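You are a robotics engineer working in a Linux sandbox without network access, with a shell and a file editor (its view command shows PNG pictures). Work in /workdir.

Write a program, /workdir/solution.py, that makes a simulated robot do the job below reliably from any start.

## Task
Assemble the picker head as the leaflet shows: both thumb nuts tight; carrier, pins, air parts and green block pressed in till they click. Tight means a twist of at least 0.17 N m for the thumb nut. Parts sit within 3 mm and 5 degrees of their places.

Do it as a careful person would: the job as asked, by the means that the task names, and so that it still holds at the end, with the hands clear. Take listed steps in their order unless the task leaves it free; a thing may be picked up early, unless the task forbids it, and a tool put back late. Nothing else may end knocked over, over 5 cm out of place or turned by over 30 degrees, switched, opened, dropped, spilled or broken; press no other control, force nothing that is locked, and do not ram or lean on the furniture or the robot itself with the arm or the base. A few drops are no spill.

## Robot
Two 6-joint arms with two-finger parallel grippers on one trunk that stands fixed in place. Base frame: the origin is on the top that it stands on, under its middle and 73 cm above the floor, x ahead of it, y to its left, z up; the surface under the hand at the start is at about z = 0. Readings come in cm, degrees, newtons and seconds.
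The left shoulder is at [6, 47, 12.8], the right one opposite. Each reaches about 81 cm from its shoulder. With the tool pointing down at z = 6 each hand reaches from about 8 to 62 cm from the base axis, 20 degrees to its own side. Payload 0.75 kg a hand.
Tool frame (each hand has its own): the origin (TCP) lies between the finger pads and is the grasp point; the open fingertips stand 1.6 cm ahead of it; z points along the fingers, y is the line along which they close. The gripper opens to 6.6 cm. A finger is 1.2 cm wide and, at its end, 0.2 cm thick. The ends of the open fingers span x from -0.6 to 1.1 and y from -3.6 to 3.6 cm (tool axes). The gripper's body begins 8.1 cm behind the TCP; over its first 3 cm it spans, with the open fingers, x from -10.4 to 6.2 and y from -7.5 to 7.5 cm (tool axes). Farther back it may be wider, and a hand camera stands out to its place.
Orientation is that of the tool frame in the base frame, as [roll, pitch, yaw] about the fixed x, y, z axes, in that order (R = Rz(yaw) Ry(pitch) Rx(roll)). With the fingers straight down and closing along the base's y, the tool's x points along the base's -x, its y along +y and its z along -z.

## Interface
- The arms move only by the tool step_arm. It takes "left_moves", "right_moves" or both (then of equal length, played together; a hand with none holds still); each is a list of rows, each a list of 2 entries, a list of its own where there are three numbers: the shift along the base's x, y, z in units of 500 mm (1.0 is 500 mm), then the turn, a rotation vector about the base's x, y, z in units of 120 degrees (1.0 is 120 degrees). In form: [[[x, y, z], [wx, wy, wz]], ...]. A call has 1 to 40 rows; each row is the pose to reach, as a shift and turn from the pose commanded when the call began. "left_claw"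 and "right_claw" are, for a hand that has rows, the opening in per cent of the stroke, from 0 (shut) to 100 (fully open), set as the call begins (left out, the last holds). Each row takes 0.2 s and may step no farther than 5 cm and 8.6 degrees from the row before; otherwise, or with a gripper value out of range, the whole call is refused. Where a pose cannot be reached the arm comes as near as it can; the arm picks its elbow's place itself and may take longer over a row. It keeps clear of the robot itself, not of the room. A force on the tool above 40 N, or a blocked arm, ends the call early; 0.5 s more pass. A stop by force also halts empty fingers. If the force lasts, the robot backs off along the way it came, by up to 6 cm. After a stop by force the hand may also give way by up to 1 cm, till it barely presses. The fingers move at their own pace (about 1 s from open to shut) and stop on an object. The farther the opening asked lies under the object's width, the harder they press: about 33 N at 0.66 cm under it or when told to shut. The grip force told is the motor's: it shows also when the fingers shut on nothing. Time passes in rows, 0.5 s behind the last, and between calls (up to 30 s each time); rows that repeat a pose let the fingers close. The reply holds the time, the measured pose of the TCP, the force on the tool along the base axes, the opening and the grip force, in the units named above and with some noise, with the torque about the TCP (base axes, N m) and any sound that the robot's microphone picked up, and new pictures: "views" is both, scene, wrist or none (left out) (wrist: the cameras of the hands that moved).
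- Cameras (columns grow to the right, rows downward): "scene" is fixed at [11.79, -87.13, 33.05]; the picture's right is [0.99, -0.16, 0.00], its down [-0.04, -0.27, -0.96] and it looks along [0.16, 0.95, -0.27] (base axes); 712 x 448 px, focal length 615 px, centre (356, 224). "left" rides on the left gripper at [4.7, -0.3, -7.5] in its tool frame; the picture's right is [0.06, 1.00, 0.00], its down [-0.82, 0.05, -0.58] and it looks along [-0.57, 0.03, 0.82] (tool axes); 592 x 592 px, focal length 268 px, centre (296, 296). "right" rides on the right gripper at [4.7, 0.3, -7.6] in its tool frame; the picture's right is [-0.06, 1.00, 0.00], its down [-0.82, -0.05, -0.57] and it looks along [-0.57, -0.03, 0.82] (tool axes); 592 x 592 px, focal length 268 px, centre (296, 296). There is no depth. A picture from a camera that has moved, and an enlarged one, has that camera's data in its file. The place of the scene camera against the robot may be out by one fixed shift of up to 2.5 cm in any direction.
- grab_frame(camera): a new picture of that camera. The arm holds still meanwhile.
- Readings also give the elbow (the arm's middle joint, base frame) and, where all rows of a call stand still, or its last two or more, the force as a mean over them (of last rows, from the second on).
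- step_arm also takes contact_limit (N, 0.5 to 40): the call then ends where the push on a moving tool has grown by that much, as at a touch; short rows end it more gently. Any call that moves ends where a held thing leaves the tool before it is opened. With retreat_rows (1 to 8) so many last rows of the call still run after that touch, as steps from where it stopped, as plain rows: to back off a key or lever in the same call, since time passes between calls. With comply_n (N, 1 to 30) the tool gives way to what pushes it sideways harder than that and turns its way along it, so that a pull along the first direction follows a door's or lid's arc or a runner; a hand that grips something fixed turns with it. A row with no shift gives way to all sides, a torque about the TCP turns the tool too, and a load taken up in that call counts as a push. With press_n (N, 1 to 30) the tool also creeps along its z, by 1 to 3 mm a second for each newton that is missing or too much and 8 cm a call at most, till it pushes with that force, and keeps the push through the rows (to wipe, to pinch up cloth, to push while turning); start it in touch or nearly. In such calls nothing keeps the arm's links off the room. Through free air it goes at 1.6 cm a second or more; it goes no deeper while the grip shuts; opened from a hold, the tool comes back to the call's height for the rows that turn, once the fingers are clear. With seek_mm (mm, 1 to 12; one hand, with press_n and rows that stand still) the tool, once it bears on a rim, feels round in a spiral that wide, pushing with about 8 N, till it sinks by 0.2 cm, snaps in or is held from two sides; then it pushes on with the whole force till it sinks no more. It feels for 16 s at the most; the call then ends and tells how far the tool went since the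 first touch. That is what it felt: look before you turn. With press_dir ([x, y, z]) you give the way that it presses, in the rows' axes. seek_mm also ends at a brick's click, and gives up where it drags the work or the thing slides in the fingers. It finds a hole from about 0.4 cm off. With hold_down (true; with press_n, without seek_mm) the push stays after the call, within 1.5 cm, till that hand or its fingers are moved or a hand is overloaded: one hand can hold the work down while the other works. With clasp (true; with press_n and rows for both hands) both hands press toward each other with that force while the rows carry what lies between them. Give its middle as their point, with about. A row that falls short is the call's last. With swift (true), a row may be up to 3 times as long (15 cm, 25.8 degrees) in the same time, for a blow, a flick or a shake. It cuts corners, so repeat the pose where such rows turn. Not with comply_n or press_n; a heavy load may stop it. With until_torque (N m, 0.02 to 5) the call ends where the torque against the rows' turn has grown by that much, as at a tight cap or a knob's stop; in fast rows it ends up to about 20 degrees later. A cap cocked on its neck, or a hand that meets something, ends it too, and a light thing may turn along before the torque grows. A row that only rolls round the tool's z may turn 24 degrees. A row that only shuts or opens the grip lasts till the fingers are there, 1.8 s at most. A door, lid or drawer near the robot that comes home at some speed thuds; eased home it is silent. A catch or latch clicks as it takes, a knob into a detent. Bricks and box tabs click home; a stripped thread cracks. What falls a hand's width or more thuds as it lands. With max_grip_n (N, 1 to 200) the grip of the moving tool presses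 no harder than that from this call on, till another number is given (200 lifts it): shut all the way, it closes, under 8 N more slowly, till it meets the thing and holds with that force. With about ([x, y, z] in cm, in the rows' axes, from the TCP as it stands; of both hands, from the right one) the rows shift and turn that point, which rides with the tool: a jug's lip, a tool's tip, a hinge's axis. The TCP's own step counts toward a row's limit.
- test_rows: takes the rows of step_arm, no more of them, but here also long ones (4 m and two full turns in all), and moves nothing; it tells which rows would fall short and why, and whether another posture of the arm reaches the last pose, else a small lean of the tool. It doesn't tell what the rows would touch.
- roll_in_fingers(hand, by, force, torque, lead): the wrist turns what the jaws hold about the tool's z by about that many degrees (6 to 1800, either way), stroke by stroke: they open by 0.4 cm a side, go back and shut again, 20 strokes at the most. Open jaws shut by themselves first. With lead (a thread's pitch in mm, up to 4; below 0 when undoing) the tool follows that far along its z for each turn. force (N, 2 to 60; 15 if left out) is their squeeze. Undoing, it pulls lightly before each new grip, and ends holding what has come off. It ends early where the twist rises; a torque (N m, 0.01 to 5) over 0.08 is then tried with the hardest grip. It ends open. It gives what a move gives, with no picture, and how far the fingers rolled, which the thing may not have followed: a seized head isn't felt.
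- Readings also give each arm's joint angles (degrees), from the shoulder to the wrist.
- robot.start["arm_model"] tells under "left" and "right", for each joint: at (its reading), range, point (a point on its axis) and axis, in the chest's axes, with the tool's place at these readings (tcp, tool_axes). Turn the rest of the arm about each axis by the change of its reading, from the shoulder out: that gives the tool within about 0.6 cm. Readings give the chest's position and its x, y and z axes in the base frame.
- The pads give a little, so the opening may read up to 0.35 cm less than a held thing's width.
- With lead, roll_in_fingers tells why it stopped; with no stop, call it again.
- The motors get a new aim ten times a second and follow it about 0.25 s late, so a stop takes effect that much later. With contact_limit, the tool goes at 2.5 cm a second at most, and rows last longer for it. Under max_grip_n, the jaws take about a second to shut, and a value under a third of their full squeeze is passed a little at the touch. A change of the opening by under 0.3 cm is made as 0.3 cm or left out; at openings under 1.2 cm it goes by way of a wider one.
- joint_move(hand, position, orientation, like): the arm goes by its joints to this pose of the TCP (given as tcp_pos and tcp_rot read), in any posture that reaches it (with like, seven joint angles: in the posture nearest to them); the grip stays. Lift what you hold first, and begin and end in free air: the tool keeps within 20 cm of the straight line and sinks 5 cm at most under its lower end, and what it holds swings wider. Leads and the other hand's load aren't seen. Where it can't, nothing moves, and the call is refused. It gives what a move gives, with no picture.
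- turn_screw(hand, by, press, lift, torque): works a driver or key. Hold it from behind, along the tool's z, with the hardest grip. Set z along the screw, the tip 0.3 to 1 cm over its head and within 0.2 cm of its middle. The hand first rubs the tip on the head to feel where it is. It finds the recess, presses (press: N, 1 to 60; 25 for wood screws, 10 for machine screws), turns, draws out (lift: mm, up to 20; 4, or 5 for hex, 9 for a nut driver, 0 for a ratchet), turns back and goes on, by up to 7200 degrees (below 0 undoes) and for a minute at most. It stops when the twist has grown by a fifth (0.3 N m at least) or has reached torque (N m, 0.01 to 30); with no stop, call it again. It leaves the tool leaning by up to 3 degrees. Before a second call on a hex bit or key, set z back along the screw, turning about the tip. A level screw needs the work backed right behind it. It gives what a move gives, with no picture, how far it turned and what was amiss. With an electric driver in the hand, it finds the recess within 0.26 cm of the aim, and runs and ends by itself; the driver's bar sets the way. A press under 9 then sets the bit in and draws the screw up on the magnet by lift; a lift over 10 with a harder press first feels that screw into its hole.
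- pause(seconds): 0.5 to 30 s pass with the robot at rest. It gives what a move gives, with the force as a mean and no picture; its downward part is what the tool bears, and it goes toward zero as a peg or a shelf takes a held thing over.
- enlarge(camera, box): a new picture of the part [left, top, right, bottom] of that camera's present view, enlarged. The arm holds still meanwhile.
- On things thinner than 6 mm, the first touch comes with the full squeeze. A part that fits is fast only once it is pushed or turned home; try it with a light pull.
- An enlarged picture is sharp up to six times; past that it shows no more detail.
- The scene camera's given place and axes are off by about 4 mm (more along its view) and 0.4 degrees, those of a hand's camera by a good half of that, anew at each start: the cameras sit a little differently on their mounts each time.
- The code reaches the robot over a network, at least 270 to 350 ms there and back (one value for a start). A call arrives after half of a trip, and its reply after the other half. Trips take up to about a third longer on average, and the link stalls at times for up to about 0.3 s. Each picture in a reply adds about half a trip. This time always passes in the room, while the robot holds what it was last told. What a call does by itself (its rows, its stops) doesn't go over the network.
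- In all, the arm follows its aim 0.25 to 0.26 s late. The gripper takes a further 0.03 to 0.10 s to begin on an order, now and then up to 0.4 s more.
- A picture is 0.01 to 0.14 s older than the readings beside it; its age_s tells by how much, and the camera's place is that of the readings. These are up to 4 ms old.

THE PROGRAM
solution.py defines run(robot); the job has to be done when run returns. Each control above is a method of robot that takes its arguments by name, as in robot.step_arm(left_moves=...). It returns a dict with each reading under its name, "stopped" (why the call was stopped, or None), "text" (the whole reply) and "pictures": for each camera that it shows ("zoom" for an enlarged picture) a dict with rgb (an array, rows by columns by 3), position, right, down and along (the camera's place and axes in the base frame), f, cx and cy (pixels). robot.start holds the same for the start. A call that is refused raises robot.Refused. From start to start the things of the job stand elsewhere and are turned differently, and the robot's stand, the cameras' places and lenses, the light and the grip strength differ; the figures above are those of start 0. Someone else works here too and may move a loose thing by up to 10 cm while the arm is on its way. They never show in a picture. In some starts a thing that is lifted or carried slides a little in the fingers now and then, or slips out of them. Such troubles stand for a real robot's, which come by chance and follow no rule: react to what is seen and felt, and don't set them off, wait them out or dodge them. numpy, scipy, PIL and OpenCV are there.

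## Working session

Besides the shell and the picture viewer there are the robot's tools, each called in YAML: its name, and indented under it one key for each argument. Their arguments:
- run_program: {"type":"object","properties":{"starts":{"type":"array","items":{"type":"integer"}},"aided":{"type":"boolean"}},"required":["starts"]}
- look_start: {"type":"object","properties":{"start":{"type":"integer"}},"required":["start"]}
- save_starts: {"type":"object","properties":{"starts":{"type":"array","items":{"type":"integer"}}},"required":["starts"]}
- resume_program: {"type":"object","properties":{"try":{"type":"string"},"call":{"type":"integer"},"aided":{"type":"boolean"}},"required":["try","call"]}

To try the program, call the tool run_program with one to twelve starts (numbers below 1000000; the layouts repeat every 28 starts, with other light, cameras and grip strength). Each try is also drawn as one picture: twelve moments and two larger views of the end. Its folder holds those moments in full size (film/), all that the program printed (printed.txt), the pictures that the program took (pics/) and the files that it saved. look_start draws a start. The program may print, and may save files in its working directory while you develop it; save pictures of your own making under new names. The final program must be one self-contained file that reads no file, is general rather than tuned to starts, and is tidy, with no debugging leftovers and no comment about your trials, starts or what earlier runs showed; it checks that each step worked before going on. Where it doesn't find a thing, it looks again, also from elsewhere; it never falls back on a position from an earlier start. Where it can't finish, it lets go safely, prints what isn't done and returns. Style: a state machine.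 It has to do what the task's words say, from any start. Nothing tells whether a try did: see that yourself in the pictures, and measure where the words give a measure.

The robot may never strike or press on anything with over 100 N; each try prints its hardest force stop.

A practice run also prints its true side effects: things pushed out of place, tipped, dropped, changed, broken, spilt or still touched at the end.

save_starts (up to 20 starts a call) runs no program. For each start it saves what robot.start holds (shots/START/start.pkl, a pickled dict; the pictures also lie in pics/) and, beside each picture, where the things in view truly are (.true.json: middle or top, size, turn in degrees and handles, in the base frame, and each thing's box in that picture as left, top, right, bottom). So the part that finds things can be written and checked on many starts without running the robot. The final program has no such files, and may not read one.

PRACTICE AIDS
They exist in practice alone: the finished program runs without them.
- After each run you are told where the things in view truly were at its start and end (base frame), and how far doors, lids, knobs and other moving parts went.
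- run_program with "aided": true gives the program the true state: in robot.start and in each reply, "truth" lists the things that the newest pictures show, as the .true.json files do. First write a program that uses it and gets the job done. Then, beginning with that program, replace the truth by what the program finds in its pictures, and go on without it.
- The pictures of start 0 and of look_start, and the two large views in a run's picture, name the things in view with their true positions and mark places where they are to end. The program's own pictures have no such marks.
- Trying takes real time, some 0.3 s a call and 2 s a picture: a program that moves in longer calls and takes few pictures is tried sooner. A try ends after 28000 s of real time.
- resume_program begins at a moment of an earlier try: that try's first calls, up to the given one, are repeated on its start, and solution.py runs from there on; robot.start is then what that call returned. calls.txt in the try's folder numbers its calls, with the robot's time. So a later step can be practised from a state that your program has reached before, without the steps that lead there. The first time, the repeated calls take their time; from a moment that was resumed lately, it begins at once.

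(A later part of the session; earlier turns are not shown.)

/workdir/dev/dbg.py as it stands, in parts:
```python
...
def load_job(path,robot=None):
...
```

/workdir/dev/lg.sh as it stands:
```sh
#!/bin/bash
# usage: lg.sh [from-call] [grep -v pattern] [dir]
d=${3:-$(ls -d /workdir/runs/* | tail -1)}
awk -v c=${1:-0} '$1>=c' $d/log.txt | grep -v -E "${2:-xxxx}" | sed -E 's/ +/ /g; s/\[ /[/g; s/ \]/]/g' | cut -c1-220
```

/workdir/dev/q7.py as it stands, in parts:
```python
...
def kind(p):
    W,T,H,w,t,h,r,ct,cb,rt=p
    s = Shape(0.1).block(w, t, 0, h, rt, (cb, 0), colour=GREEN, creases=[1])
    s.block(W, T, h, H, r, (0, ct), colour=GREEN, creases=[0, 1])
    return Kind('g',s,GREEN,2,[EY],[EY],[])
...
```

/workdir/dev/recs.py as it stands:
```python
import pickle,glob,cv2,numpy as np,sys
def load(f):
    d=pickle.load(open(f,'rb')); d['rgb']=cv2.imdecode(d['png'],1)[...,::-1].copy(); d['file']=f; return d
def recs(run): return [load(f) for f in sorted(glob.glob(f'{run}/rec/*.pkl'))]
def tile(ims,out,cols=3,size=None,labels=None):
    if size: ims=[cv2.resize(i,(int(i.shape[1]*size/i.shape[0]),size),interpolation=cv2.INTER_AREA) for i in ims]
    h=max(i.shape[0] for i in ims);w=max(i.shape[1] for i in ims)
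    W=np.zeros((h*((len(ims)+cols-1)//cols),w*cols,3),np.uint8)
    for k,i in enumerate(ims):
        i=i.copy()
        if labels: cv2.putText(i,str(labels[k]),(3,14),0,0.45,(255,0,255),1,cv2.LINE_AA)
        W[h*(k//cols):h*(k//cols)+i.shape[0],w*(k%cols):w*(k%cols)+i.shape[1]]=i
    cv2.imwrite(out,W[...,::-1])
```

```bash
cd /workdir; sh dev/lg.sh 62 'localise|agree|STEADY|PLAN' runs/045_start13 | awk '$1<=215' | cut -c1-200
```

```text
 63 144s recognise code reader 0.91 [-15.6 -26.21 3.42] z[0. 0.01 1.] x[0.23 0.97 -0.01] TRUE-est [-0. 0. -0.] tilt 0 yaw 167.0 cpu 2.6
 66 151s recognise pin carrier 0.85 [-13.29 -18.58 2.] z[0.01 0.01 1.] x[0.69 0.72 -0.01] TRUE-est [-0. -0. 0.] tilt 0 yaw -44.0 cpu 3.5
 69 159s recognise air fitting 0.81 [2.76 -14.87 1.53] z[0.15 -0.99 -0.02] x[0.99 0.15 0.] TRUE-est [0. -0. -0.] tilt 90 yaw 9.0 cpu 2.9
 69 159s CHOOSE 07:09
 69 159s leg air silencer right cost 13.8 final 0 pick [6.92 -29.51 2.63] z[0.11 0.24 -0.97] x[0.33 0.91 0.26] open 5.1 place [-10.33 3. 2.76] z[0. 0. -1.] x[1. -0. 0.] cpu 2.0
 69 159s APPROACH air silencer 
 72 174s recognise air silencer 0.84 [7.17 -28.92 1.52] z[-0.94 0.34 -0.03] x[-0.19 -0.46 0.87] TRUE-est [0. 0. -0.] tilt 92 yaw -110.0 cpu 3.0
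 72 174s leg air silencer right cost 13.1 final 0 pick [6.93 -29.51 2.64] z[0.11 0.23 -0.97] x[0.32 0.91 0.26] open 5.1 place [-10.33 3. 2.76] z[0. 0. -1.] x[1. -0. 0.] cpu 1.9
 72 174s GRASP air silencer 
 73 182s grip 5.08 -> 5.07 0.1
 74 185s slide r [6.93 -29.51 4.64] err [-0.01 -0.01 0. 0.22 -0.16 -0.15] F [1. -0. -1.] 
 75 187s slide r [6.93 -29.51 3.34] err [0.09 0.08 0.43 0.18 -0.26 0.31] F [4. 0. 5.] 
 76 189s slide r [6.93 -29.51 3.34] err [0.08 0.07 0.42 0.09 -0.22 0.01] F [-3. -2. 5.] 
 77 191s slide r [6.93 -29.51 2.64] err [0.12 0.06 1.13 0.47 -0.66 0.22] F [-7. -3. 10.] 
 78 193s slide r [6.93 -29.51 2.64] err [0.08 0.06 1.14 0.44 -1.05 -0.18] F [-12. -4. 6.] 
 79 195s slide r [6.93 -29.51 2.64] err [0.1 0.08 1.15 0.35 -1.02 0.22] F [-12. -2. 4.] 
 80 197s ! step_arm stopped in row 2 (right hand): the held thing left the tool; the commanded pose is now the measured one | stopped in row 2 (right hand): the held thing left the tool; the commanded
 80 197s grip 0.00 -> 0.00 23.9
 80 197s FAILED 1 Trouble('the fingers missed it') -> recover
 80 197s RECOVER air silencer 
 82 200s grip 0.80 -> 0.81 0.0
 83 203s slide r [7.4 -29.42 9.46] err [0.4 0.07 0.86 0.32 -1.27 -0.06] F [1. -1. 0.] 
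 83 203s SEARCH air silencer 
 85 206s sightings air silencer 0.77[7.1 -29. 1.5] 0.76[7.1 -29. 1.5] 0.75[7.1 -29. 1.5] cpu 4
 88 220s recognise air silencer 0.81 [7.09 -28.94 1.51] z[-0.95 0.33 -0.03] x[0.14 0.48 0.87] TRUE-est [0. 0. -0.] tilt 92 yaw -109.0 cpu 1.8
 88 220s leg air silencer right cost 12.4 final 0 pick [6.94 -29.25 2.76] z[0.19 0.46 -0.87] x[-0.27 -0.82 -0.5] open 4.4 place [-9.67 3. 2.76] z[0. 0. -1.] x[-1. 0. -0.] cpu 2.2
 88 220s APPROACH air silencer 
 91 234s recognise air silencer 0.80 [7.09 -28.9 1.57] z[-0.95 0.32 -0.04] x[0.13 0.48 0.87] TRUE-est [0. -0. -0.1] tilt 92 yaw -109.0 cpu 2.9
 91 234s leg air silencer right cost 13.1 final 0 pick [6.94 -29.2 2.82] z[0.19 0.46 -0.87] x[-0.26 -0.83 -0.5] open 4.4 place [-9.67 3. 2.76] z[0. 0. -1.] x[-1. 0. -0.] cpu 2.5
 91 234s GRASP air silencer 
 92 242s grip 4.38 -> 4.41 0.1
 93 245s slide r [6.94 -29.2 4.82] err [0.08 -0.1 -0.27 -0.1 0.07 -0.24] F [4. -1. -1.] 
 94 247s slide r [6.94 -29.2 3.52] err [0.02 -0.07 0.15 -0.07 -0.13 0.13] F [-1. -1. 2.] 
 95 249s slide r [6.94 -29.2 2.82] err [0.14 -0.07 0.84 0.66 -0.43 -0.52] F [-6. -4. 10.] 
 96 251s slide r [6.94 -29.2 2.82] err [0.13 -0.06 0.86 0.38 -0.7 -0.53] F [-9. -4. 7.] 
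 97 253s slide r [6.94 -29.2 2.82] err [0.19 -0.03 0.88 -0.02 -1.05 0.43] F [-1. -3. 10.] 
 98 255s grip 0.00 -> 0.57 30.3
 98 255s FAILED 2 Trouble('the fingers missed it') -> recover
 98 255s RECOVER air silencer 
 100 258s grip 1.37 -> 1.38 0.1
 101 261s slide r [7.53 -29.73 9.28] err [0.26 -0.09 0.82 0.09 -1.34 -0.] F [-3. -1. -1.] 
 101 261s SEARCH air silencer 
 103 264s sightings air silencer 0.78[7.4 -28.8 1.5] 0.77[7.4 -28.8 1.5] 0.57[6.8 -28.9 2.3] cpu 6
 106 278s recognise air silencer 0.85 [7.46 -28.87 1.53] z[-0.94 0.35 -0.05] x[-0.35 -0.94 0.] TRUE-est [0. 0.1 -0.] tilt 92 yaw -110.0 cpu 3.3
 106 278s leg air silencer right cost 15.9 final 0 pick [7.18 -29.47 2.64] z[0.28 0.65 -0.71] x[-0.22 -0.67 -0.71] open 4.4 place [-9.67 3. 2.76] z[0. 0. -1.] x[-1. 0. -0.] cpu 1.9
 106 278s APPROACH air silencer 
 109 291s recognise air silencer 0.83 [7.44 -28.83 1.6] z[-0.93 0.35 -0.04] x[-0.35 -0.94 -0.] TRUE-est [0.1 0. -0.1] tilt 92 yaw -110.0 cpu 1.9
 109 291s leg air silencer right cost 13.0 final 0 pick [7.64 -29.13 2.37] z[-0.47 0.4 -0.79] x[-0.82 0.14 0.56] open 2.8 place [-13. 17.69 2.3] z[0. 0.61 -0.79] x[0. 0.79 0.61] cpu 1.6
 109 291s APPROACH air silencer 
 112 302s recognise air silencer 0.83 [7.43 -28.84 1.6] z[-0.94 0.35 -0.03] x[-0.35 -0.94 0.] TRUE-est [0.1 0. -0.1] tilt 92 yaw -110.0 cpu 2.1
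 112 302s leg air silencer right cost 13.2 final 0 pick [7.63 -29.13 2.38] z[-0.47 0.39 -0.79] x[-0.82 0.13 0.56] open 2.8 place [-13. 17.69 2.3] z[0. 0.61 -0.79] x[0. 0.79 0.61] cpu 2.0
 112 302s GRASP air silencer 
 113 310s grip 2.80 -> 2.76 0.0
 114 312s slide r [7.63 -29.13 4.38] err [-0.05 0.05 -0.06 0.05 0.35 -0.06] F [1. 1. -2.] 
 115 314s slide r [7.63 -29.13 3.08] err [-0.07 0.05 0.08 0.22 -0.09 -0.07] F [-2. 0. -2.] 
 116 316s slide r [7.63 -29.13 2.38] err [0.15 0.03 0.63 0.23 -0.6 0.17] F [1. -1. 3.] 
 117 318s slide r [7.63 -29.13 2.38] err [0.15 0.03 0.62 0.39 -0.62 0.16] F [1. -0. 5.] 
 118 320s slide r [7.63 -29.13 2.38] err [0.15 0.03 0.61 0.47 -0.64 0.11] F [4. -1. 4.] 
 119 322s grip 0.00 -> 1.02 29.6
 120 324s ! step_arm stopped in row 3 (right hand): the held thing left the tool; the commanded pose is now the measured one | stopped in row 3 (right hand): the held thing left the tool; the commande
 120 324s FAILED 3 Trouble('stopped in row 3 (right hand): the held thing left the tool; the commanded pose is now the measured one') -> recover
 120 324s RECOVER air silencer 
 122 327s grip 0.80 -> 0.81 0.1
 123 329s slide r [8.12 -29.05 10.47] err [0.33 -0.01 1.1 0.11 -1.42 -0.02] F [7. 0. 2.] 
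 123 329s SEARCH air silencer 
 125 333s sightings air silencer 0.75[7.8 -28.4 1.5] 0.65[6.7 -28.2 3.2] 0.58[-4.9 -38.9 1.1] 0.49[-4.9 -42.4 0.9] cpu 5
 128 346s recognise air silencer 0.84 [7.82 -28.41 1.54] z[-1. 0.05 -0.05] x[-0.07 -0.5 0.86] TRUE-est [0.1 0. -0.] tilt 92 yaw -93.0 cpu 1.5
 128 346s leg air silencer right cost 9.9 final 0 pick [7.73 -29.05 2.66] z[0.06 0.26 -0.96] x[0.04 0.97 0.26] open 5.1 place [-10.33 3. 2.76] z[0. 0. -1.] x[1. -0. 0.] cpu 2.1
 128 346s APPROACH air silencer 
 131 354s recognise air silencer 0.83 [7.82 -28.41 1.53] z[-1. 0.05 -0.05] x[-0.05 -1. 0.] TRUE-est [0.1 0. -0.] tilt 92 yaw -93.0 cpu 1.6
 131 354s leg air silencer right cost 9.7 final 0 pick [7.73 -29.05 2.65] z[0.06 0.26 -0.96] x[0.04 0.97 0.26] open 5.1 place [-10.33 3. 2.76] z[0. 0. -1.] x[1. -0. 0.] cpu 1.8
 131 354s GRASP air silencer 
 132 362s grip 5.08 -> 5.13 0.1
 133 364s slide r [7.73 -29.05 4.65] err [0.04 -0.05 -0.04 0.15 -0.07 -0.22] F [8. 1. 0.] 
 134 366s slide r [7.73 -29.05 3.35] err [0.05 0. 0.35 0.03 -0.17 0.13] F [-4. -2. 3.] 
 135 368s slide r [7.73 -29.05 3.35] err [0.06 -0.01 0.35 0.13 -0.17 -0.07] F [6. 0. 5.] 
 136 370s slide r [7.73 -29.05 2.65] err [0.09 -0. 1.05 0.32 -0.56 0.12] F [3. -1. 12.] 
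 137 372s slide r [7.73 -29.05 2.65] err [0.05 0.01 1.08 0.21 -0.95 0.12] F [-14. -3. 4.] 
 138 374s slide r [7.73 -29.05 2.65] err [0.1 0.01 1.08 0.21 -1.05 0.19] F [-10. -2. 7.] 
 139 376s ! step_arm stopped in row 3 (right hand): the held thing left the tool; the commanded pose is now the measured one | stopped in row 3 (right hand): the held thing left the tool; the commande
 139 376s grip 0.00 -> 0.00 21.3
 139 376s FAILED 4 Trouble('the fingers missed it') -> recover
 139 376s RECOVER air silencer 
 141 380s grip 0.80 -> 0.81 0.0
 142 382s slide r [8.09 -29.14 9.44] err [0.42 0.02 0.84 0.18 -1.35 0.11] F [5. 1. 2.] 
 142 382s SEARCH air silencer 
 144 385s sightings air silencer 0.73[7.5 -28.4 1.5] 0.25[-4.4 -30. 2.6] 0.00[-18.7 -26.3 1.8] cpu 3
 147 396s recognise air silencer 0.47 [7.6 -27.74 2.68] z[-0.99 0.15 0.07] x[0.13 0.46 0.88] TRUE-est [-0. -0.7 -1.2] tilt 92 yaw -93.0 cpu 1.6
 147 396s leg air silencer right cost 5.7 final 0 pick [7.61 -27.74 3.8] z[-0.32 0.05 -0.95] x[-0.94 0.15 0.32] open 2.8 place [-10. 3.07 2.64] z[0. 0.26 -0.97] x[0. 0.97 0.26] cpu 1.6
 147 396s APPROACH air silencer 
 150 406s recognise air silencer 0.56 [7.54 -28.38 1.94] z[-1. 0.07 0.] x[-0.07 -0.95 0.3] TRUE-est [0.1 -0. -0.4] tilt 92 yaw -93.0 cpu 2.7
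 150 406s leg air silencer right cost 7.9 final 0 pick [7.12 -28.97 3.02] z[0.03 0.5 -0.87] x[-1. 0.07 0.] open 2.8 place [-10. 3.38 2.76] z[0. -0. -1.] x[0. 1. 0.] cpu 2.0
 150 406s APPROACH air silencer 
 153 415s recognise air silencer 0.79 [7.56 -28.41 1.54] z[-1. 0.07 -0.06] x[-0.07 -1. 0.] TRUE-est [0. 0. -0.] tilt 92 yaw -93.0 cpu 1.6
 153 415s leg air silencer right cost 11.1 final 0 pick [7.44 -29.32 2.46] z[0.08 0.5 -0.86] x[0.03 0.87 0.5] open 5.1 place [-10.33 3. 2.76] z[0. 0. -1.] x[1. -0. 0.] cpu 2.2
 153 415s APPROACH air silencer 
 156 425s recognise air silencer 0.89 [7.54 -28.41 1.54] z[-1. 0.06 -0.04] x[-0.06 -1. 0.] TRUE-est [0.1 0. -0.] tilt 92 yaw -93.0 cpu 2.2
 156 425s leg air silencer right cost 10.7 final 0 pick [7.44 -29.32 2.45] z[0.07 0.5 -0.87] x[0.03 0.87 0.5] open 5.1 place [-10.33 3. 2.76] z[0. 0. -1.] x[1. -0. 0.] cpu 2.0
 156 425s GRASP air silencer 
 157 432s grip 5.08 -> 5.07 0.0
 158 435s slide r [7.44 -29.32 4.45] err [-0.09 -0.02 -0.07 -0.05 0.16 -0.13] F [-2. 0. -2.] 
 159 437s slide r [7.44 -29.32 3.15] err [0.1 0.02 0.23 0.21 -0.37 -0.05] F [-3. 0. 0.] 
 160 439s slide r [7.44 -29.32 2.45] err [0.14 0.02 0.91 0.4 -0.55 -0.15] F [-7. -3. 10.] 
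 161 441s slide r [7.44 -29.32 2.45] err [0.14 0.02 0.92 0.4 -0.63 -0.1] F [1. -3. 10.] 
 162 443s slide r [7.44 -29.32 2.45] err [0.15 0.01 0.92 0.3 -0.72 -0.25] F [3. -4. 10.] 
 163 444s grip 0.00 -> 0.00 23.6
 163 444s FAILED 5 Trouble('the fingers missed it') -> recover
 163 444s RECOVER air silencer 
 165 448s grip 0.80 -> 0.81 0.1
 166 450s slide r [8.14 -29.7 9.19] err [0.3 -0.08 0.78 -0.28 -1.32 0.21] F [-0. 0. -1.] 
 166 450s SEARCH air silencer 
 168 453s sightings air silencer 0.76[7.8 -28.3 1.5] 0.76[7.8 -28.3 1.5] cpu 4
 171 467s recognise air silencer 0.60 [7.76 -28.11 2.22] z[-1. 0.05 -0.01] x[-0.04 -0.98 -0.2] TRUE-est [0. -0.2 -0.7] tilt 95 yaw -89.0 cpu 2.0
 171 467s leg air silencer right cost 5.9 final 0 pick [7.67 -28.39 3.31] z[-0.24 0.26 -0.94] x[-0.97 -0.02 0.24] open 2.8 place [-10. 3.07 2.64] z[0. 0.26 -0.97] x[0. 0.97 0.26] cpu 1.7
 171 467s APPROACH air silencer 
 174 478s recognise air silencer 0.85 [7.76 -28.36 1.53] z[-1. 0.03 -0.04] x[-0.02 -0.98 -0.19] TRUE-est [0. 0.1 -0.] tilt 95 yaw -89.0 cpu 2.0
 174 478s leg air silencer right cost 10.3 final 0 pick [7.7 -28.69 2.78] z[0.05 0.5 -0.87] x[-0. -0.87 -0.5] open 5.1 place [-9.67 3. 2.76] z[0. 0. -1.] x[-1. 0. -0.] cpu 2.0
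 174 478s APPROACH air silencer 
 177 489s recognise air silencer 0.77 [7.79 -28.38 1.71] z[-0.99 0.04 -0.13] x[-0.01 -0.98 -0.2] TRUE-est [0. 0.1 -0.2] tilt 95 yaw -89.0 cpu 1.1
 177 489s leg air silencer right cost 10.4 final 0 pick [7.62 -28.72 2.95] z[0.13 0.5 -0.86] x[0.03 -0.87 -0.5] open 5.1 place [-9.67 3. 2.76] z[0. 0. -1.] x[-1. 0. -0.] cpu 1.8
 177 489s GRASP air silencer 
 178 495s grip 5.08 -> 5.10 0.1
 179 498s slide r [7.62 -28.72 4.95] err [-0.08 0.14 -0.08 -0.09 0. 0.28] F [-2. 1. -2.] 
 180 499s slide r [7.62 -28.72 4.95] err [0.01 0.02 -0.04 0.01 0.01 0.08] F [3. 2. -1.] 
 181 501s slide r [7.62 -28.72 3.65] err [0.04 0.01 0.25 0.21 -0.42 -0.] F [-4. -0. 1.] 
 182 503s slide r [7.62 -28.72 2.95] err [0.09 -0.01 0.93 0.61 -0.57 -0.2] F [-5. -3. 12.] 
 183 505s slide r [7.62 -28.72 2.95] err [0.09 -0. 0.94 0.42 -0.58 -0.2] F [-5. -2. 10.] 
 184 507s slide r [7.62 -28.72 2.95] err [0.09 0.01 0.94 0.32 -0.58 -0.1] F [-7. -3. 7.] 
 185 509s grip 0.00 -> 0.00 23.4
 185 509s FAILED 6 Trouble('the fingers missed it') -> recover
 185 509s RECOVER air silencer 
 187 512s grip 0.80 -> 0.81 0.1
 188 515s slide r [8.04 -28.85 9.45] err [0.34 -0.08 0.6 -0.28 -1.18 0.11] F [-0. -0. -2.] 
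 188 515s SEARCH air silencer 
 190 518s sightings air silencer 0.67[8.9 -28. 1.5] 0.42[-9.6 -35.6 0.7] 0.41[-7.4 -35.4 1.] cpu 5
 193 532s recognise air silencer 0.83 [8.88 -28.06 1.56] z[-0.99 -0.16 -0.05] x[0.04 -0.5 0.87] TRUE-est [0.1 0.1 -0.1] tilt 92 yaw -81.0 cpu 2.6
 193 532s leg air silencer right cost 5.6 final 0 pick [8.9 -28.06 2.59] z[-0.33 -0.05 -0.94] x[-0.93 -0.15 0.34] open 2.8 place [-10. 2.93 2.54] z[0. 0.38 -0.92] x[0. 0.92 0.38] cpu 1.3
 193 532s APPROACH air silencer 
 196 543s recognise air silencer 0.88 [8.88 -28.08 1.53] z[-0.99 -0.16 -0.05] x[0.04 -0.5 0.87] TRUE-est [0.1 0.1 -0.] tilt 92 yaw -81.0 cpu 2.6
 196 543s leg air silencer right cost 5.4 final 0 pick [8.9 -28.07 2.56] z[-0.33 -0.05 -0.94] x[-0.93 -0.15 0.33] open 2.8 place [-10. 2.93 2.54] z[0. 0.38 -0.92] x[0. 0.92 0.38] cpu 1.3
 196 543s GRASP air silencer 
 197 550s grip 2.80 -> 2.79 0.0
 198 552s slide r [8.9 -28.07 4.56] err [0.1 -0.1 -0.23 -0.09 -0.01 -0.08] F [12. 4. -1.] 
 199 554s slide r [8.9 -28.07 3.26] err [-0.04 -0.09 0.27 -0.06 -0.21 -0.11] F [-7. -2. -0.] 
 200 556s slide r [8.9 -28.07 2.56] err [0.08 -0.06 0.23 -0.15 -0.23 -0.09] F [2. 0. -1.] 
 201 558s slide r [8.9 -28.07 2.56] err [0.08 -0.08 0.09 -0.06 -0.21 -0.12] F [-2. -0. -3.] 
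 202 560s grip 0.00 -> 1.20 29.7
 203 562s slide r [9. -28.14 7.62] err [0.05 -0.06 0.17 0.14 -0.08 0.2] F [0. 0. -2.] TRUE-est [0.06 0.02 -0.07] tilt 93 yaw -81.0
 203 562s CARRY air silencer 
 204 570s SET_DOWN air silencer 
 206 570s held 0.92 change [-0.03 -0.01 -0.04 0.13 -1.03 0.2] cpu 0.6
 206 570s miss [-6.37 10.86 0.98 -90.77 0.03 -0.] TRUE-est [0.07 0.04 -0.05] tilt 89 yaw -180.0
 207 574s slide r [-9.99 2.86 3.4] err [0.04 0.09 0.06 -0. -0.01 0.2] F [5. 7. 1.] TRUE-est [-0.04 0.01 -0.07] tilt 88 yaw -180.0
 208 576s slide r [-9.99 2.86 2.55] err [0.02 -0.03 0.12 0.18 -0.09 -0.57] F [-2. -4. -1.] TRUE-est [-0.02 0.03 -0.09] tilt 88 yaw 180.0
 209 578s slide r [-9.99 2.86 2.55] err [0.02 0.07 0.15 -0.01 -0.11 0.24] F [2. 4. -1.] TRUE-est [-0.02 -0.07 -0.12] tilt 88 yaw -180.0
 211 580s grip 1.97 -> 1.98 0.1
 212 583s slide r [-9.96 2.94 8.22] err [0.02 -0.04 0.25 0.05 -0.1 -0.13] F [-5. -6. -3.] 
 212 583s leg air silencer left cost 2.6 final 1 pick [-9.99 4.85 2.34] z[0. -0.66 -0.75] x[0. -0.75 0.66] open 2.8 place [-4.11 -7.29 5.25] z[0.53 -0.53 -0.66] x[-0.46 0.46 -0.75] cpu 0.0
 212 583s APPROACH air silencer 
```

```bash
cd /workdir; sh dev/lg.sh 268 'localise|agree|STEADY|PLAN' runs/045_start16 | awk '$1<=345' | cut -c1-200
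```

```text
 270 609s held 0.75 change [0.01 -0.01 0.02 1.14 1.41 0.71] cpu 0.4
 270 609s miss [0.01 -0.03 9.04 -1.38 -1.13 0.37] TRUE-est [-0.01 0.03 -0.04] tilt 1 yaw 90.0
 270 609s ALIGN cylinder block 
 271 613s slide l [0.02 0.59 14.19] err [-0.11 0.03 0.42 -0.14 -0.18 -0.44] F [3. -6. -1.] TRUE-est [0.01 -0.03 -0.02] tilt 1 yaw 90.0
 272 615s slide l [0.02 0.59 14.19] err [-0.1 0.02 0.02 0.07 0.11 -0.15] F [-5. 6. -6.] TRUE-est [0.01 -0.02 0.08] tilt 1 yaw 90.0
 274 615s held 0.77 change [-0.01 0.01 -0.01 -0.47 -0.3 -0.11] cpu 0.4
 274 615s miss [-0.09 0.02 7.56 0.31 0.56 -0.22] TRUE-est [-0.01 -0.02 0.04] tilt 1 yaw 90.0
 274 615s INSERT cylinder block 
 275 619s slide l [0.02 0.59 13.73] err [-0.09 -0.04 -0.35 0.2 0.22 -0.24] F [3. -4. -6.] TRUE-est [0. -0.07 0.] tilt 1 yaw 90.0
 276 621s slide l [0.02 0.59 13.73] err [-0.01 0.02 0.27 -0.09 -0.15 -0.19] F [-9. 12. -10.] TRUE-est [0.01 -0.01 -0.02] tilt 0 yaw 90.0
 277 622s slide l [0.02 0.59 13.73] err [0.08 -0.04 0.24 -0.29 -0.33 -0.18] F [11. -13. 0.] TRUE-est [0.02 -0.05 0.] tilt 0 yaw 90.0
 278 624s slide l [0.02 0.59 13.73] err [0.05 -0.04 1.01 -0.49 -0.53 -0.39] F [0. -1. -1.] TRUE-est [0.05 -0.05 0.03] tilt 1 yaw 90.0
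 279 627s slide l [0.02 0.59 13.73] err [0.05 0.01 0.72 -0.38 -0.43 -0.19] F [-14. 17. -9.] TRUE-est [0.04 -0. 0.02] tilt 0 yaw 90.0
 280 629s slide l [0.02 0.59 12.88] err [-0.02 -0.03 -0.05 0.21 -0.04 -0.11] F [9. -9. -2.] TRUE-est [0.02 -0.07 -0.25] tilt 1 yaw 90.0
 281 631s slide l [0.02 0.59 12.78] err [0. -0.03 0.12 0.13 0.06 0.25] F [5. -6. -7.] TRUE-est [-0. 0.03 -0.22] tilt 1 yaw 90.0
 283 631s held 0.78 change [-0.11 -0.01 0.2 -0.12 0.48 -0.14] cpu 0.3
 283 631s miss [0.02 -0.04 6. -0.38 0.25 0.35] TRUE-est [-0.02 -0.06 -0.] tilt 1 yaw 90.0
 284 635s slide l [0.01 0.58 11.32] err [-0. -0.09 0.71 -0.49 -0.29 0.11] F [16. -19. 7.] TRUE-est [-0.01 0. -0.01] tilt 1 yaw 90.0
 285 636s push 5 miss [0.01 0.03 5.09 -0.1 -0.38 0.03] F [-5. 4. -11.] TRUE-est [-0.01 -0.03 0.01] tilt 1 yaw 90.0
 286 638s slide l [0.01 0.58 12.31] err [0.1 0.02 0.37 -0.38 -0.38 0.24] F [-17. 20. -9.] TRUE-est [-0.01 -0.01 0.03] tilt 1 yaw 90.0
 287 640s slide l [0.01 0.58 11.32] err [0.1 -0.04 0.8 -1. -0.31 0.05] F [13. -13. 12.] TRUE-est [-0. -0.04 -0.01] tilt 0 yaw 90.0
 288 642s push 5 miss [-0.02 0.07 6.04 -0.18 -0.49 -0.07] F [3. -3. -1.] TRUE-est [0.02 0.03 -0.04] tilt 1 yaw 90.0
 289 644s slide l [-0.07 0.5 13.26] err [-0.04 -0.04 0.54 -0.46 -0.67 -0.1] F [-18. 23. -9.] TRUE-est [-0.01 0.04 -0.09] tilt 1 yaw 90.0
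 290 647s slide l [-0.07 0.5 11.32] err [0. -0.28 2.27 -2.37 -0.84 0.09] F [-7. 9. 8.] TRUE-est [0.05 0.01 0.] tilt 0 yaw 90.0
 291 649s push 5 miss [-0.14 0.29 8.12 0.27 -0.27 -0.25] F [-13. 16. -7.] TRUE-est [0.04 0.01 -0.02] tilt 2 yaw 90.0
 292 651s slide l [0.11 0.55 15.34] err [0.02 0.03 0.47 -0.49 -0.48 -0.02] F [-17. 21. -9.] TRUE-est [-0.04 0.01 0.] tilt 1 yaw 90.0
 293 654s slide l [0.11 0.55 11.32] err [-0.05 -0.04 0.57 -0.48 -0.05 0.] F [10. -12. 1.] TRUE-est [0.04 -0.03 0.03] tilt 1 yaw 90.0
 294 656s push 5 miss [0.02 -0. 5.01 0.14 -0.31 -0.02] F [-6. 7. -10.] TRUE-est [-0.02 0. -0.01] tilt 2 yaw 90.0
 294 656s FAILED 1 Trouble('it does not go in') -> recover
 294 656s RECOVER cylinder block 
 296 660s slide l [0. 0.56 15.12] err [-0.07 0.06 0.95 -0.43 -0.42 -0.1] F [-13. 16. -10.] TRUE-est [-0.04 -0.03 0.04] tilt 1 yaw 90.0
 298 660s held 0.79 change [-0.01 0.02 0.01 -0.39 -1.44 -0.3] cpu 0.3
 298 660s miss [-0.07 0.03 9.19 0.9 -0.45 -0.14] TRUE-est [-0.03 -0.03 0.01] tilt 1 yaw 90.0
 298 660s leg cylinder block left cost 5.3 final 1 pick [-0.06 0.61 16.11] z[0. -0.48 -0.87] x[-0. -0.87 0.48] open 6.6 place [0.02 0.61 6.92] z[-0. -0.5 -0.87] x[0. -0.87 0.5] cpu 0.0
 298 660s CARRY cylinder block 
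 301 663s held 0.75 change [0. -0.02 0.01 0.89 0.01 0.48] cpu 0.4
 301 663s miss [-0.18 -0.18 9.57 -0.39 -1.14 0.32] TRUE-est [-0.02 -0.02 0.03] tilt 0 yaw 90.0
 301 663s ALIGN cylinder block 
 302 668s slide l [0.02 0.61 14.42] err [0.05 -0.15 0.15 -0.47 -0.17 0.02] F [13. -16. 1.] TRUE-est [0.05 -0.04 0.04] tilt 1 yaw 90.0
 304 668s held 0.77 change [-0. 0. -0.03 -0.47 -0.27 -0.14] cpu 0.4
 304 668s miss [0.04 -0.15 7.63 -0.15 0.33 -0.09] TRUE-est [-0.04 -0.05 -0.03] tilt 1 yaw 90.0
 304 668s INSERT cylinder block 
 305 672s slide l [0.01 0.6 13.95] err [-0.04 -0.1 -0.28 0.15 -0. -0.04] F [17. -20. 1.] TRUE-est [0.04 0. 0.03] tilt 1 yaw 90.0
 306 674s slide l [0.01 0.6 13.95] err [-0.06 0.14 0.05 -0.08 -0.11 -0.26] F [-8. 10. -8.] TRUE-est [-0.04 -0.03 0.1] tilt 0 yaw 90.0
 307 676s slide l [0.01 0.6 13.95] err [0.02 0.08 0.51 -0.36 -0.28 0.09] F [11. -12. 1.] TRUE-est [-0.03 0.03 0.04] tilt 1 yaw 90.0
 308 678s slide l [0.01 0.6 13.95] err [0.06 -0.01 0.42 -0.26 -0.2 0.] F [3. -3. -1.] TRUE-est [0.03 0.02 0.03] tilt 1 yaw 90.0
 309 680s slide l [0.01 0.6 13.95] err [0.01 -0.04 0.23 -0.26 -0.11 -0.02] F [-11. 13. -10.] TRUE-est [-0.01 -0.05 -0.29] tilt 1 yaw 90.0
 310 682s slide l [0.01 0.6 13.1] err [0.05 -0.02 0.36 -0.16 -0.18 0.14] F [8. -9. -0.] TRUE-est [0.04 -0.08 -0.26] tilt 1 yaw 90.0
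 311 684s slide l [0.01 0.6 13.] err [0.06 -0.02 0.43 -0.15 -0.18 0.25] F [11. -13. 2.] TRUE-est [0.04 -0.08 -0.23] tilt 1 yaw 90.0
 312 685s push 5 miss [-0.05 0.11 6.91 0.22 -0.12 -0.3] F [-8. 9. -9.] TRUE-est [0.05 -0.01 -0.21] tilt 1 yaw 90.0
 313 687s slide l [0.01 0.6 14.11] err [0.11 -0. 0.05 0.15 -0.11 0.1] F [-17. 22. -9.] TRUE-est [-0.01 -0. -0.26] tilt 1 yaw 90.0
 314 689s slide l [0.01 0.6 13.] err [0.12 -0.05 0.87 -0.26 -0.46 0.12] F [20. -24. 4.] TRUE-est [-0.03 -0.05 -0.28] tilt 1 yaw 90.0
 315 690s push 5 miss [-0.1 0.14 7.18 0.33 -0.02 -0.11] F [-6. 8. -9.] TRUE-est [-0. -0.04 -0.28] tilt 1 yaw 90.0
 316 692s slide l [-0.06 0.52 14.38] err [0.13 0.03 -0.04 0.04 -0.12 -0.13] F [-18. 22. -9.] TRUE-est [0.04 -0.04 -0.34] tilt 1 yaw 90.0
 317 694s slide l [-0.06 0.52 13.] err [0.16 -0.07 0.95 -0.57 -0.29 0.02] F [20. -25. 3.] TRUE-est [0.01 -0.03 -0.25] tilt 1 yaw 90.0
 318 696s push 5 miss [-0.02 0.2 7.03 0.63 -0.2 -0.13] F [-3. 4. -8.] TRUE-est [0.02 0. -0.23] tilt 1 yaw 90.0
 319 698s slide l [0.12 0.57 14.23] err [0.11 -0.03 -0.01 0.34 0.14 -0.07] F [-19. 22. -9.] TRUE-est [-0.01 -0.05 -0.32] tilt 1 yaw 90.0
 320 700s slide l [0.12 0.57 13.] err [0.05 -0.02 0.85 -0.27 -0.12 0.08] F [20. -23. 3.] TRUE-est [0.03 -0.05 -0.25] tilt 1 yaw 90.0
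 321 701s push 5 miss [0.09 0.18 6.96 0.22 -0.13 -0.15] F [-4. 5. -9.] TRUE-est [0.01 0.02 -0.26] tilt 1 yaw 90.0
 321 701s FAILED 2 Trouble('it does not go in') -> recover
 321 701s RECOVER cylinder block 
 323 705s slide l [0.13 0.75 15.1] err [0.02 -0.05 0.03 -0.07 -0.02 0.06] F [-0. 1. -6.] TRUE-est [-0.05 -0. -0.23] tilt 0 yaw 90.0
 325 705s held 0.79 change [-0.15 0.01 0.25 -0.43 0.29 -0.36] cpu 0.2
 325 705s miss [0.15 0.1 7.96 -0.24 0.36 0.12] TRUE-est [-0.05 0. 0.04] tilt 0 yaw 90.0
 325 705s leg cylinder block left cost 7.8 final 1 pick [0.17 0.7 15.15] z[-0.01 -0.5 -0.87] x[0.01 -0.87 0.5] open 6.6 place [0.01 0.59 7.19] z[-0. -0.5 -0.87] x[0. -0.87 0.5] cpu 0.0
 325 705s CARRY cylinder block 
 328 708s held 0.75 change [-0. -0.02 0.01 0.98 0.15 0.5] cpu 0.3
 328 708s miss [0.02 -0.05 9.59 0.01 -1.23 0.25] TRUE-est [-0.02 0.05 0.01] tilt 0 yaw 90.0
 328 708s ALIGN cylinder block 
 329 712s slide l [0.02 0.59 14.7] err [0.08 0.08 0.12 0. -0.15 -0.11] F [-7. 7. -8.] TRUE-est [0.02 0.02 -0.02] tilt 1 yaw 90.0
 331 712s held 0.78 change [-0. 0. -0.02 -0.46 -0.33 -0.11] cpu 0.3
 331 712s miss [0.07 0.09 7.63 0.32 0.34 -0.23] TRUE-est [0.03 0.01 -0.03] tilt 1 yaw 90.0
 331 712s INSERT cylinder block 
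 332 716s slide l [-0.09 0.47 14.23] err [0.06 0.08 0.18 -0.18 -0.09 -0.1] F [2. -4. -4.] TRUE-est [-0.06 -0.06 -0.03] tilt 1 yaw 90.0
 333 718s slide l [-0.09 0.47 14.23] err [0.16 0.02 0.06 -0.16 -0.08 0.19] F [13. -15. 1.] TRUE-est [-0.06 0.01 -0.01] tilt 1 yaw 90.0
 334 720s slide l [-0.09 0.47 14.23] err [0. -0.03 -0.15 0.04 0.1 0.1] F [9. -12. -2.] TRUE-est [0. -0.05 0.] tilt 1 yaw 90.0
 335 722s slide l [-0.09 0.47 13.38] err [0.06 -0.05 0.53 -0.48 -0.52 -0.03] F [20. -25. 3.] TRUE-est [-0.07 -0.01 -0.04] tilt 1 yaw 90.0
 336 724s slide l [0.01 0.59 13.28] err [0.09 -0.01 0.11 -0.08 -0.08 0.14] F [-2. 2. -0.] TRUE-est [0.01 0.01 -0.01] tilt 1 yaw 90.0
 338 724s held 0.78 change [0.01 -0. -0.01 -0.1 -0.07 -0.03] cpu 0.3
 338 724s miss [0.11 -0.04 6.18 0.02 0.03 0.12] TRUE-est [-0.01 0.04 0.02] tilt 1 yaw 90.0
 339 728s slide l [0. 0.6 11.57] err [0.08 -0.04 0.72 -0.5 -0.42 0.03] F [20. -23. 2.] TRUE-est [0. 0.05 0.08] tilt 1 yaw 90.0
 340 730s push 5 miss [0.01 0.1 5.64 -0. -0.25 -0.1] F [-16. 20. -9.] TRUE-est [-0.01 0. 0.06] tilt 0 yaw 90.0
 341 731s slide l [0. 0.6 13.11] err [0.03 0.04 -0.22 0.2 0.11 0.02] F [-18. 22. -9.] TRUE-est [-0.03 -0.04 -0.02] tilt 1 yaw 90.0
 342 734s slide l [0. 0.6 11.57] err [0.08 -0.05 0.8 -0.2 -0.07 0.04] F [18. -21. 2.] TRUE-est [0.02 -0.04 0.] tilt 1 yaw 90.0
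 343 735s push 5 miss [0.05 0.06 5.13 0.19 -0.16 -0.02] F [2. -2. -4.] TRUE-est [-0.05 0.04 -0.03] tilt 1 yaw 90.0
 344 737s slide l [-0.07 0.51 12.6] err [0.07 -0.01 -0.2 0.29 0.1 -0.15] F [-17. 22. -8.] TRUE-est [0.01 -0.01 -0.02] tilt 1 yaw 90.0
 345 739s slide l [-0.07 0.51 11.57] err [0.14 0.01 0.79 -0.3 -0.33 0.12] F [18. -22. 3.] TRUE-est [0.03 -0.02 0.01] tilt 0 yaw 90.0
```

```bash
cd /workdir; cat > dev/q13.py <<'EOF'
exec(open('/workdir/dev/p1.py').read())
import re,sys
rows=[]
for d in sorted(sum([glob.glob('/workdir/runs/%s_*'%r) for r in sys.argv[1:]],[])):
    log=open(d+'/log.txt').read().split('\n')
    st=[(int(l.split()[0]),l.split()[2]) for l in log if len(l.split())>2 and re.match(r'^[A-Z_]{4,}$',l.split()[2]) and l.split()[0].isdigit()]
    for f in sorted(glob.glob(d+'/st/*_insert.pkl')):
        c=int(f.split('/')[-1][:4]); j=load_job(f)[0]
        k=[i for i,(n,s) in enumerate(st) if n==c and s=='INSERT'][0]
        nxt=[(n,s) for n,s in st[k+1:] if s not in ('PRESS',)][0]
        q=np.degrees(j.arm.q)
        rows.append((j.seat.kind.name,q[2],d.split('/')[-1],c,j.arm.hand,nxt[0]-c,nxt[1],q[4],j.leg.cost))
for r in sorted(rows):
    if r[1]<58 or r[6]=='FAILED': print('%-17s q2 %3.0f %s %d %s n=%d %s q5 %.0f cost %.1f'%r)
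print(len(rows))
EOF
timeout 560 python dev/q13.py 044 045
```

```text
air fitting       q2  52 045_start11 107 right n=9 RELEASE q5 47 cost 4.0
air fitting       q2  54 045_start13 277 left n=9 RELEASE q5 87 cost 2.7
air fitting       q2  56 044_start5 136 right n=7 RELEASE q5 73 cost 2.7
air fitting       q2  56 044_start6 148 right n=8 RELEASE q5 62 cost 2.7
air silencer      q2  56 045_start13 229 left n=8 RELEASE q5 41 cost 2.8
air silencer      q2 113 045_start17 94 right n=17 FAILED q5 46 cost 2.7
code reader       q2  46 045_start16 212 left n=4 RELEASE q5 76 cost 0.4
code reader       q2  47 045_start17 260 left n=5 RELEASE q5 77 cost 0.4
code reader       q2  49 045_start13 377 left n=6 RELEASE q5 74 cost 0.4
code reader       q2  50 045_start15 198 left n=8 RELEASE q5 104 cost 0.9
cylinder block    q2  30 045_start16 274 left n=20 FAILED q5 78 cost 2.9
cylinder block    q2  31 045_start16 331 left n=23 RELEASE q5 77 cost 7.8
cylinder block    q2  33 045_start16 304 left n=17 FAILED q5 75 cost 5.3
cylinder block    q2  45 045_start11 257 left n=18 RELEASE q5 88 cost 0.4
cylinder block    q2  49 045_start17 321 right n=15 RELEASE q5 87 cost 0.3
cylinder block    q2  50 044_start10 450 left n=18 RELEASE q5 92 cost 0.1
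cylinder block    q2  51 045_start13 436 right n=16 RELEASE q5 87 cost 0.6
cylinder block    q2  51 044_start2 276 left n=15 RELEASE q5 78 cost 0.5
cylinder block    q2  52 044_start5 293 left n=25 RELEASE q5 79 cost 0.5
cylinder block    q2  53 044_start10 426 left n=14 FAILED q5 90 cost 0.0
cylinder block    q2  54 045_start12 344 left n=12 RELEASE q5 77 cost 0.5
cylinder block    q2  55 044_start0 285 left n=14 RELEASE q5 77 cost 0.5
cylinder block    q2  56 044_start4 330 left n=12 RELEASE q5 89 cost 0.1
cylinder block    q2  57 045_start15 267 left n=15 RELEASE q5 88 cost 0.0
cylinder block    q2  78 044_start3 241 left n=23 FAILED q5 81 cost 0.0
end plate         q2  39 045_start17 415 left n=12 RELEASE q5 73 cost 2.7
end plate         q2  39 045_start16 434 left n=9 RELEASE q5 71 cost 2.8
end plate         q2  41 045_start13 528 left n=10 RELEASE q5 70 cost 2.6
end plate         q2  47 045_start11 349 left n=10 RELEASE q5 87 cost 0.3
end plate         q2  53 045_start15 362 left n=13 RELEASE q5 92 cost 0.0
end plate         q2  53 044_start5 409 left n=11 RELEASE q5 79 cost 0.5
end plate         q2  54 044_start10 555 left n=13 RELEASE q5 90 cost 0.0
end plate         q2  54 044_start2 369 left n=11 RELEASE q5 78 cost 0.5
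end plate         q2  55 044_start0 374 left n=13 RELEASE q5 77 cost 0.5
end plate         q2  55 045_start12 433 left n=9 RELEASE q5 76 cost 0.5
end plate         q2  56 044_start4 417 left n=10 RELEASE q5 88 cost 0.0
green block       q2  76 044_start10 237 right n=15 FAILED q5 44 cost 4.5
green block       q2  77 044_start10 211 right n=13 FAILED q5 43 cost 2.8
green block       q2  96 044_start4 183 right n=13 FAILED q5 41 cost 2.8
green block       q2 109 044_start7 241 right n=13 FAILED q5 37 cost 2.4
insulating plate  q2  42 045_start16 236 left n=17 RELEASE q5 68 cost 2.4
insulating plate  q2  43 045_start17 285 left n=12 RELEASE q5 69 cost 2.3
insulating plate  q2  44 045_start13 404 left n=11 RELEASE q5 67 cost 2.3
insulating plate  q2  47 044_start2 235 left n=13 RELEASE q5 84 cost 0.3
insulating plate  q2  47 044_start0 254 left n=11 RELEASE q5 84 cost 0.4
insulating plate  q2  47 045_start12 311 left n=11 RELEASE q5 84 cost 0.3
insulating plate  q2  51 044_start5 258 left n=15 RELEASE q5 79 cost 1.6
insulating plate  q2  52 045_start11 219 left n=18 RELEASE q5 82 cost 0.2
insulating plate  q2  53 044_start10 394 left n=11 RELEASE q5 88 cost 0.0
insulating plate  q2  54 044_start4 300 left n=10 RELEASE q5 90 cost 0.0
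insulating plate  q2  55 045_start15 230 left n=16 RELEASE q5 90 cost 0.0
insulating plate  q2  57 044_start10 366 left n=17 FAILED q5 87 cost 0.0
insulating plate  q2  81 044_start9 313 left n=20 FAILED q5 77 cost 0.0
pin               q2  45 044_start8 718 right n=11 RELEASE q5 72 cost 1.0
pin               q2  45 044_start4 845 right n=7 RELEASE q5 75 cost 1.0
pin               q2  47 044_start2 654 right n=12 RELEASE q5 82 cost 0.5
pin               q2  47 045_start9 754 right n=12 RELEASE q5 64 cost 1.3
pin               q2  47 045_start15 730 right n=10 RELEASE q5 55 cost 1.9
pin               q2  47 045_start9 849 right n=11 RELEASE q5 74 cost 0.8
pin               q2  48 044_start10 858 right n=8 RELEASE q5 46 cost 2.6
pin               q2  48 045_start3 628 right n=10 RELEASE q5 63 cost 1.3
pin               q2  49 045_start15 664 right n=10 RELEASE q5 45 cost 2.5
pin               q2  49 044_start5 755 right n=9 RELEASE q5 80 cost 0.5
pin               q2  49 045_start3 722 right n=8 RELEASE q5 72 cost 0.7
pin               q2  50 045_start12 729 right n=8 RELEASE q5 78 cost 0.4
pin               q2  50 044_start8 660 right n=8 RELEASE q5 61 cost 1.3
pin               q2  50 045_start11 646 right n=8 RELEASE q5 58 cost 1.6
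pin               q2  50 044_start6 711 right n=9 RELEASE q5 79 cost 0.4
pin               q2  50 044_start10 889 right n=9 RELEASE q5 48 cost 2.3
pin               q2  51 045_start3 663 right n=8 RELEASE q5 64 cost 1.2
pin               q2  51 044_start0 732 right n=10 RELEASE q5 75 cost 0.4
pin               q2  51 044_start10 925 right n=6 RELEASE q5 50 cost 2.0
pin               q2  51 044_start2 764 right n=10 RELEASE q5 89 cost 0.1
pin               q2  52 044_start8 751 right n=8 RELEASE q5 68 cost 0.7
pin               q2  52 045_start13 845 right n=7 RELEASE q5 79 cost 0.3
pin               q2  52 045_start16 784 right n=8 RELEASE q5 79 cost 0.3
pin               q2  53 045_start14 730 right n=7 RELEASE q5 63 cost 1.5
pin               q2  53 044_start0 832 right n=9 RELEASE q5 83 cost 0.1
pin               q2  53 044_start7 993 right n=8 RELEASE q5 78 cost 0.3
pin               q2  53 044_start5 848 right n=10 RELEASE q5 87 cost 0.1
pin               q2  53 044_start0 765 right n=9 RELEASE q5 77 cost 0.3
pin               q2  53 045_start7 749 right n=7 RELEASE q5 78 cost 0.3
pin               q2  54 045_start12 760 right n=9 RELEASE q5 78 cost 0.3
pin               q2  54 044_start4 874 right n=9 RELEASE q5 69 cost 0.7
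pin               q2  54 045_start7 716 right n=11 RELEASE q5 75 cost 0.7
pin               q2  54 044_start5 786 right n=8 RELEASE q5 80 cost 0.3
pin               q2  54 045_start11 735 right n=10 RELEASE q5 65 cost 0.9
pin               q2  54 044_start10 953 right n=8 RELEASE q5 51 cost 1.7
pin               q2  54 045_start12 824 right n=12 RELEASE q5 84 cost 0.1
pin               q2  54 045_start14 701 right n=6 RELEASE q5 56 cost 1.4
pin               q2  55 045_start14 790 right n=9 RELEASE q5 67 cost 0.8
pin               q2  55 044_start2 696 right n=8 RELEASE q5 80 cost 0.3
pin               q2  55 045_start11 676 right n=6 RELEASE q5 58 cost 1.2
pin               q2  55 045_start16 873 right n=9 RELEASE q5 86 cost 0.1
pin               q2  55 044_start6 742 right n=7 RELEASE q5 78 cost 0.3
pin               q2  55 045_start9 790 right n=6 RELEASE q5 62 cost 1.8
pin               q2  55 045_start17 730 right n=7 RELEASE q5 76 cost 0.3
pin               q2  56 044_start6 650 right n=8 RELEASE q5 68 cost 0.6
pin               q2  56 044_start7 934 right n=7 RELEASE q5 68 cost 0.7
pin               q2  57 044_start2 727 right n=8 RELEASE q5 79 cost 0.3
pin               q2  57 045_start13 874 right n=7 RELEASE q5 79 cost 0.3
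pin               q2  57 045_start15 700 right n=4 RELEASE q5 42 cost 2.2
pin               q2  57 045_start17 759 right n=8 RELEASE q5 79 cost 0.3
pin               q2  57 045_start13 938 right n=8 RELEASE q5 84 cost 0.1
pin               q2  57 044_start6 680 right n=9 RELEASE q5 70 cost 0.8
pin               q2  57 044_start7 1023 right n=7 RELEASE q5 77 cost 0.3
pin               q2  57 044_start5 816 right n=9 RELEASE q5 78 cost 0.3
pin               q2  57 045_start9 818 right n=8 RELEASE q5 60 cost 1.1
pin               q2  57 044_start7 963 right n=7 RELEASE q5 70 cost 0.7
pin               q2  57 045_start3 693 right n=6 RELEASE q5 61 cost 1.1
pin               q2  57 045_start7 778 right n=7 RELEASE q5 77 cost 0.3
pin               q2  58 045_start16 815 right n=6 RELEASE q5 78 cost 0.3
pin               q2  58 045_start7 686 right n=8 RELEASE q5 66 cost 0.6
pin carrier       q2  45 044_start8 606 right n=12 RELEASE q5 72 cost 1.5
pin carrier       q2  46 044_start5 715 right n=9 RELEASE q5 90 cost 0.4
pin carrier       q2  47 044_start2 610 right n=11 RELEASE q5 90 cost 0.3
pin carrier       q2  48 045_start13 797 right n=13 RELEASE q5 90 cost 0.3
pin carrier       q2  49 045_start11 608 right n=6 RELEASE q5 68 cost 2.1
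pin carrier       q2  49 044_start0 693 right n=7 RELEASE q5 83 cost 0.4
pin carrier       q2  50 045_start17 688 right n=9 RELEASE q5 88 cost 0.2
pin carrier       q2  50 045_start12 682 right n=12 RELEASE q5 85 cost 0.2
pin carrier       q2  51 044_start4 773 right n=9 RELEASE q5 74 cost 1.1
pin carrier       q2  51 045_start16 738 right n=12 RELEASE q5 87 cost 0.4
pin carrier       q2  53 044_start6 610 right n=9 RELEASE q5 77 cost 0.7
pin carrier       q2  53 045_start15 616 left n=8 RELEASE q5 90 cost 0.1
pin carrier       q2  55 044_start10 817 left n=9 RELEASE q5 87 cost 0.1
pin carrier       q2  56 044_start7 899 left n=6 RELEASE q5 94 cost 0.1
pin carrier       q2  57 045_start3 588 right n=6 RELEASE q5 62 cost 2.5
piston            q2  48 045_start11 324 left n=5 RELEASE q5 85 cost 0.2
piston            q2  53 044_start5 382 right n=5 RELEASE q5 82 cost 0.2
piston            q2  54 045_start17 387 right n=7 RELEASE q5 82 cost 0.1
piston            q2  54 044_start4 393 left n=4 RELEASE q5 89 cost 0.0
piston            q2  54 045_start15 333 left n=7 RELEASE q5 91 cost 0.0
piston            q2  55 045_start16 408 right n=5 RELEASE q5 81 cost 0.1
piston            q2  56 044_start0 345 left n=7 RELEASE q5 74 cost 0.3
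piston            q2  56 044_start10 529 left n=4 RELEASE q5 88 cost 0.0
piston            q2  57 044_start2 343 left n=4 RELEASE q5 73 cost 0.3
spring            q2  46 045_start16 378 right n=5 RELEASE q5 90 cost 0.1
spring            q2  48 045_start11 296 left n=3 RELEASE q5 83 cost 0.1
spring            q2  54 044_start4 367 left n=4 RELEASE q5 90 cost 0.0
spring            q2  54 045_start17 358 right n=4 RELEASE q5 82 cost 0.1
spring            q2  57 044_start10 500 left n=4 RELEASE q5 86 cost 0.0
spring            q2  57 044_start2 314 right n=4 RELEASE q5 77 cost 0.2
spring            q2  57 045_start15 304 left n=3 RELEASE q5 88 cost 0.0
thumb nut         q2  38 045_start13 662 right n=4 SCREW q5 88 cost 1.6
thumb nut         q2  38 045_start11 380 right n=3 SCREW q5 86 cost 1.7
thumb nut         q2  39 045_start16 566 right n=7 SCREW q5 87 cost 1.5
thumb nut         q2  40 045_start17 553 right n=5 SCREW q5 87 cost 1.6
thumb nut         q2  44 044_start10 588 left n=5 SCREW q5 90 cost 0.5
thumb nut         q2  45 044_start7 560 right n=3 SCREW q5 96 cost 0.2
thumb nut         q2  46 044_start5 550 right n=3 SCREW q5 79 cost 1.9
thumb nut         q2  48 044_start6 412 right n=4 SCREW q5 92 cost 0.1
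thumb nut         q2  51 044_start4 448 right n=3 SCREW q5 82 cost 0.6
thumb nut         q2  51 045_start7 423 right n=4 SCREW q5 90 cost 0.1
thumb nut         q2  52 045_start15 398 left n=7 SCREW q5 83 cost 0.5
thumb nut         q2  52 045_start12 577 left n=5 SCREW q5 89 cost 0.1
thumb nut         q2  53 045_start16 467 right n=4 SCREW q5 93 cost 0.0
thumb nut         q2  54 044_start2 510 left n=7 SCREW q5 87 cost 0.1
thumb nut         q2  54 044_start4 557 left n=3 SCREW q5 99 cost 0.1
thumb nut         q2  55 045_start11 513 left n=4 SCREW q5 87 cost 0.0
thumb nut         q2  56 044_start5 443 right n=3 SCREW q5 89 cost 0.0
thumb nut         q2  56 045_start13 559 right n=6 SCREW q5 89 cost 0.0
thumb nut         q2  57 044_start2 404 right n=3 SCREW q5 89 cost 0.0
thumb nut         q2  57 044_start0 534 right n=6 SCREW q5 64 cost 2.0
318
```

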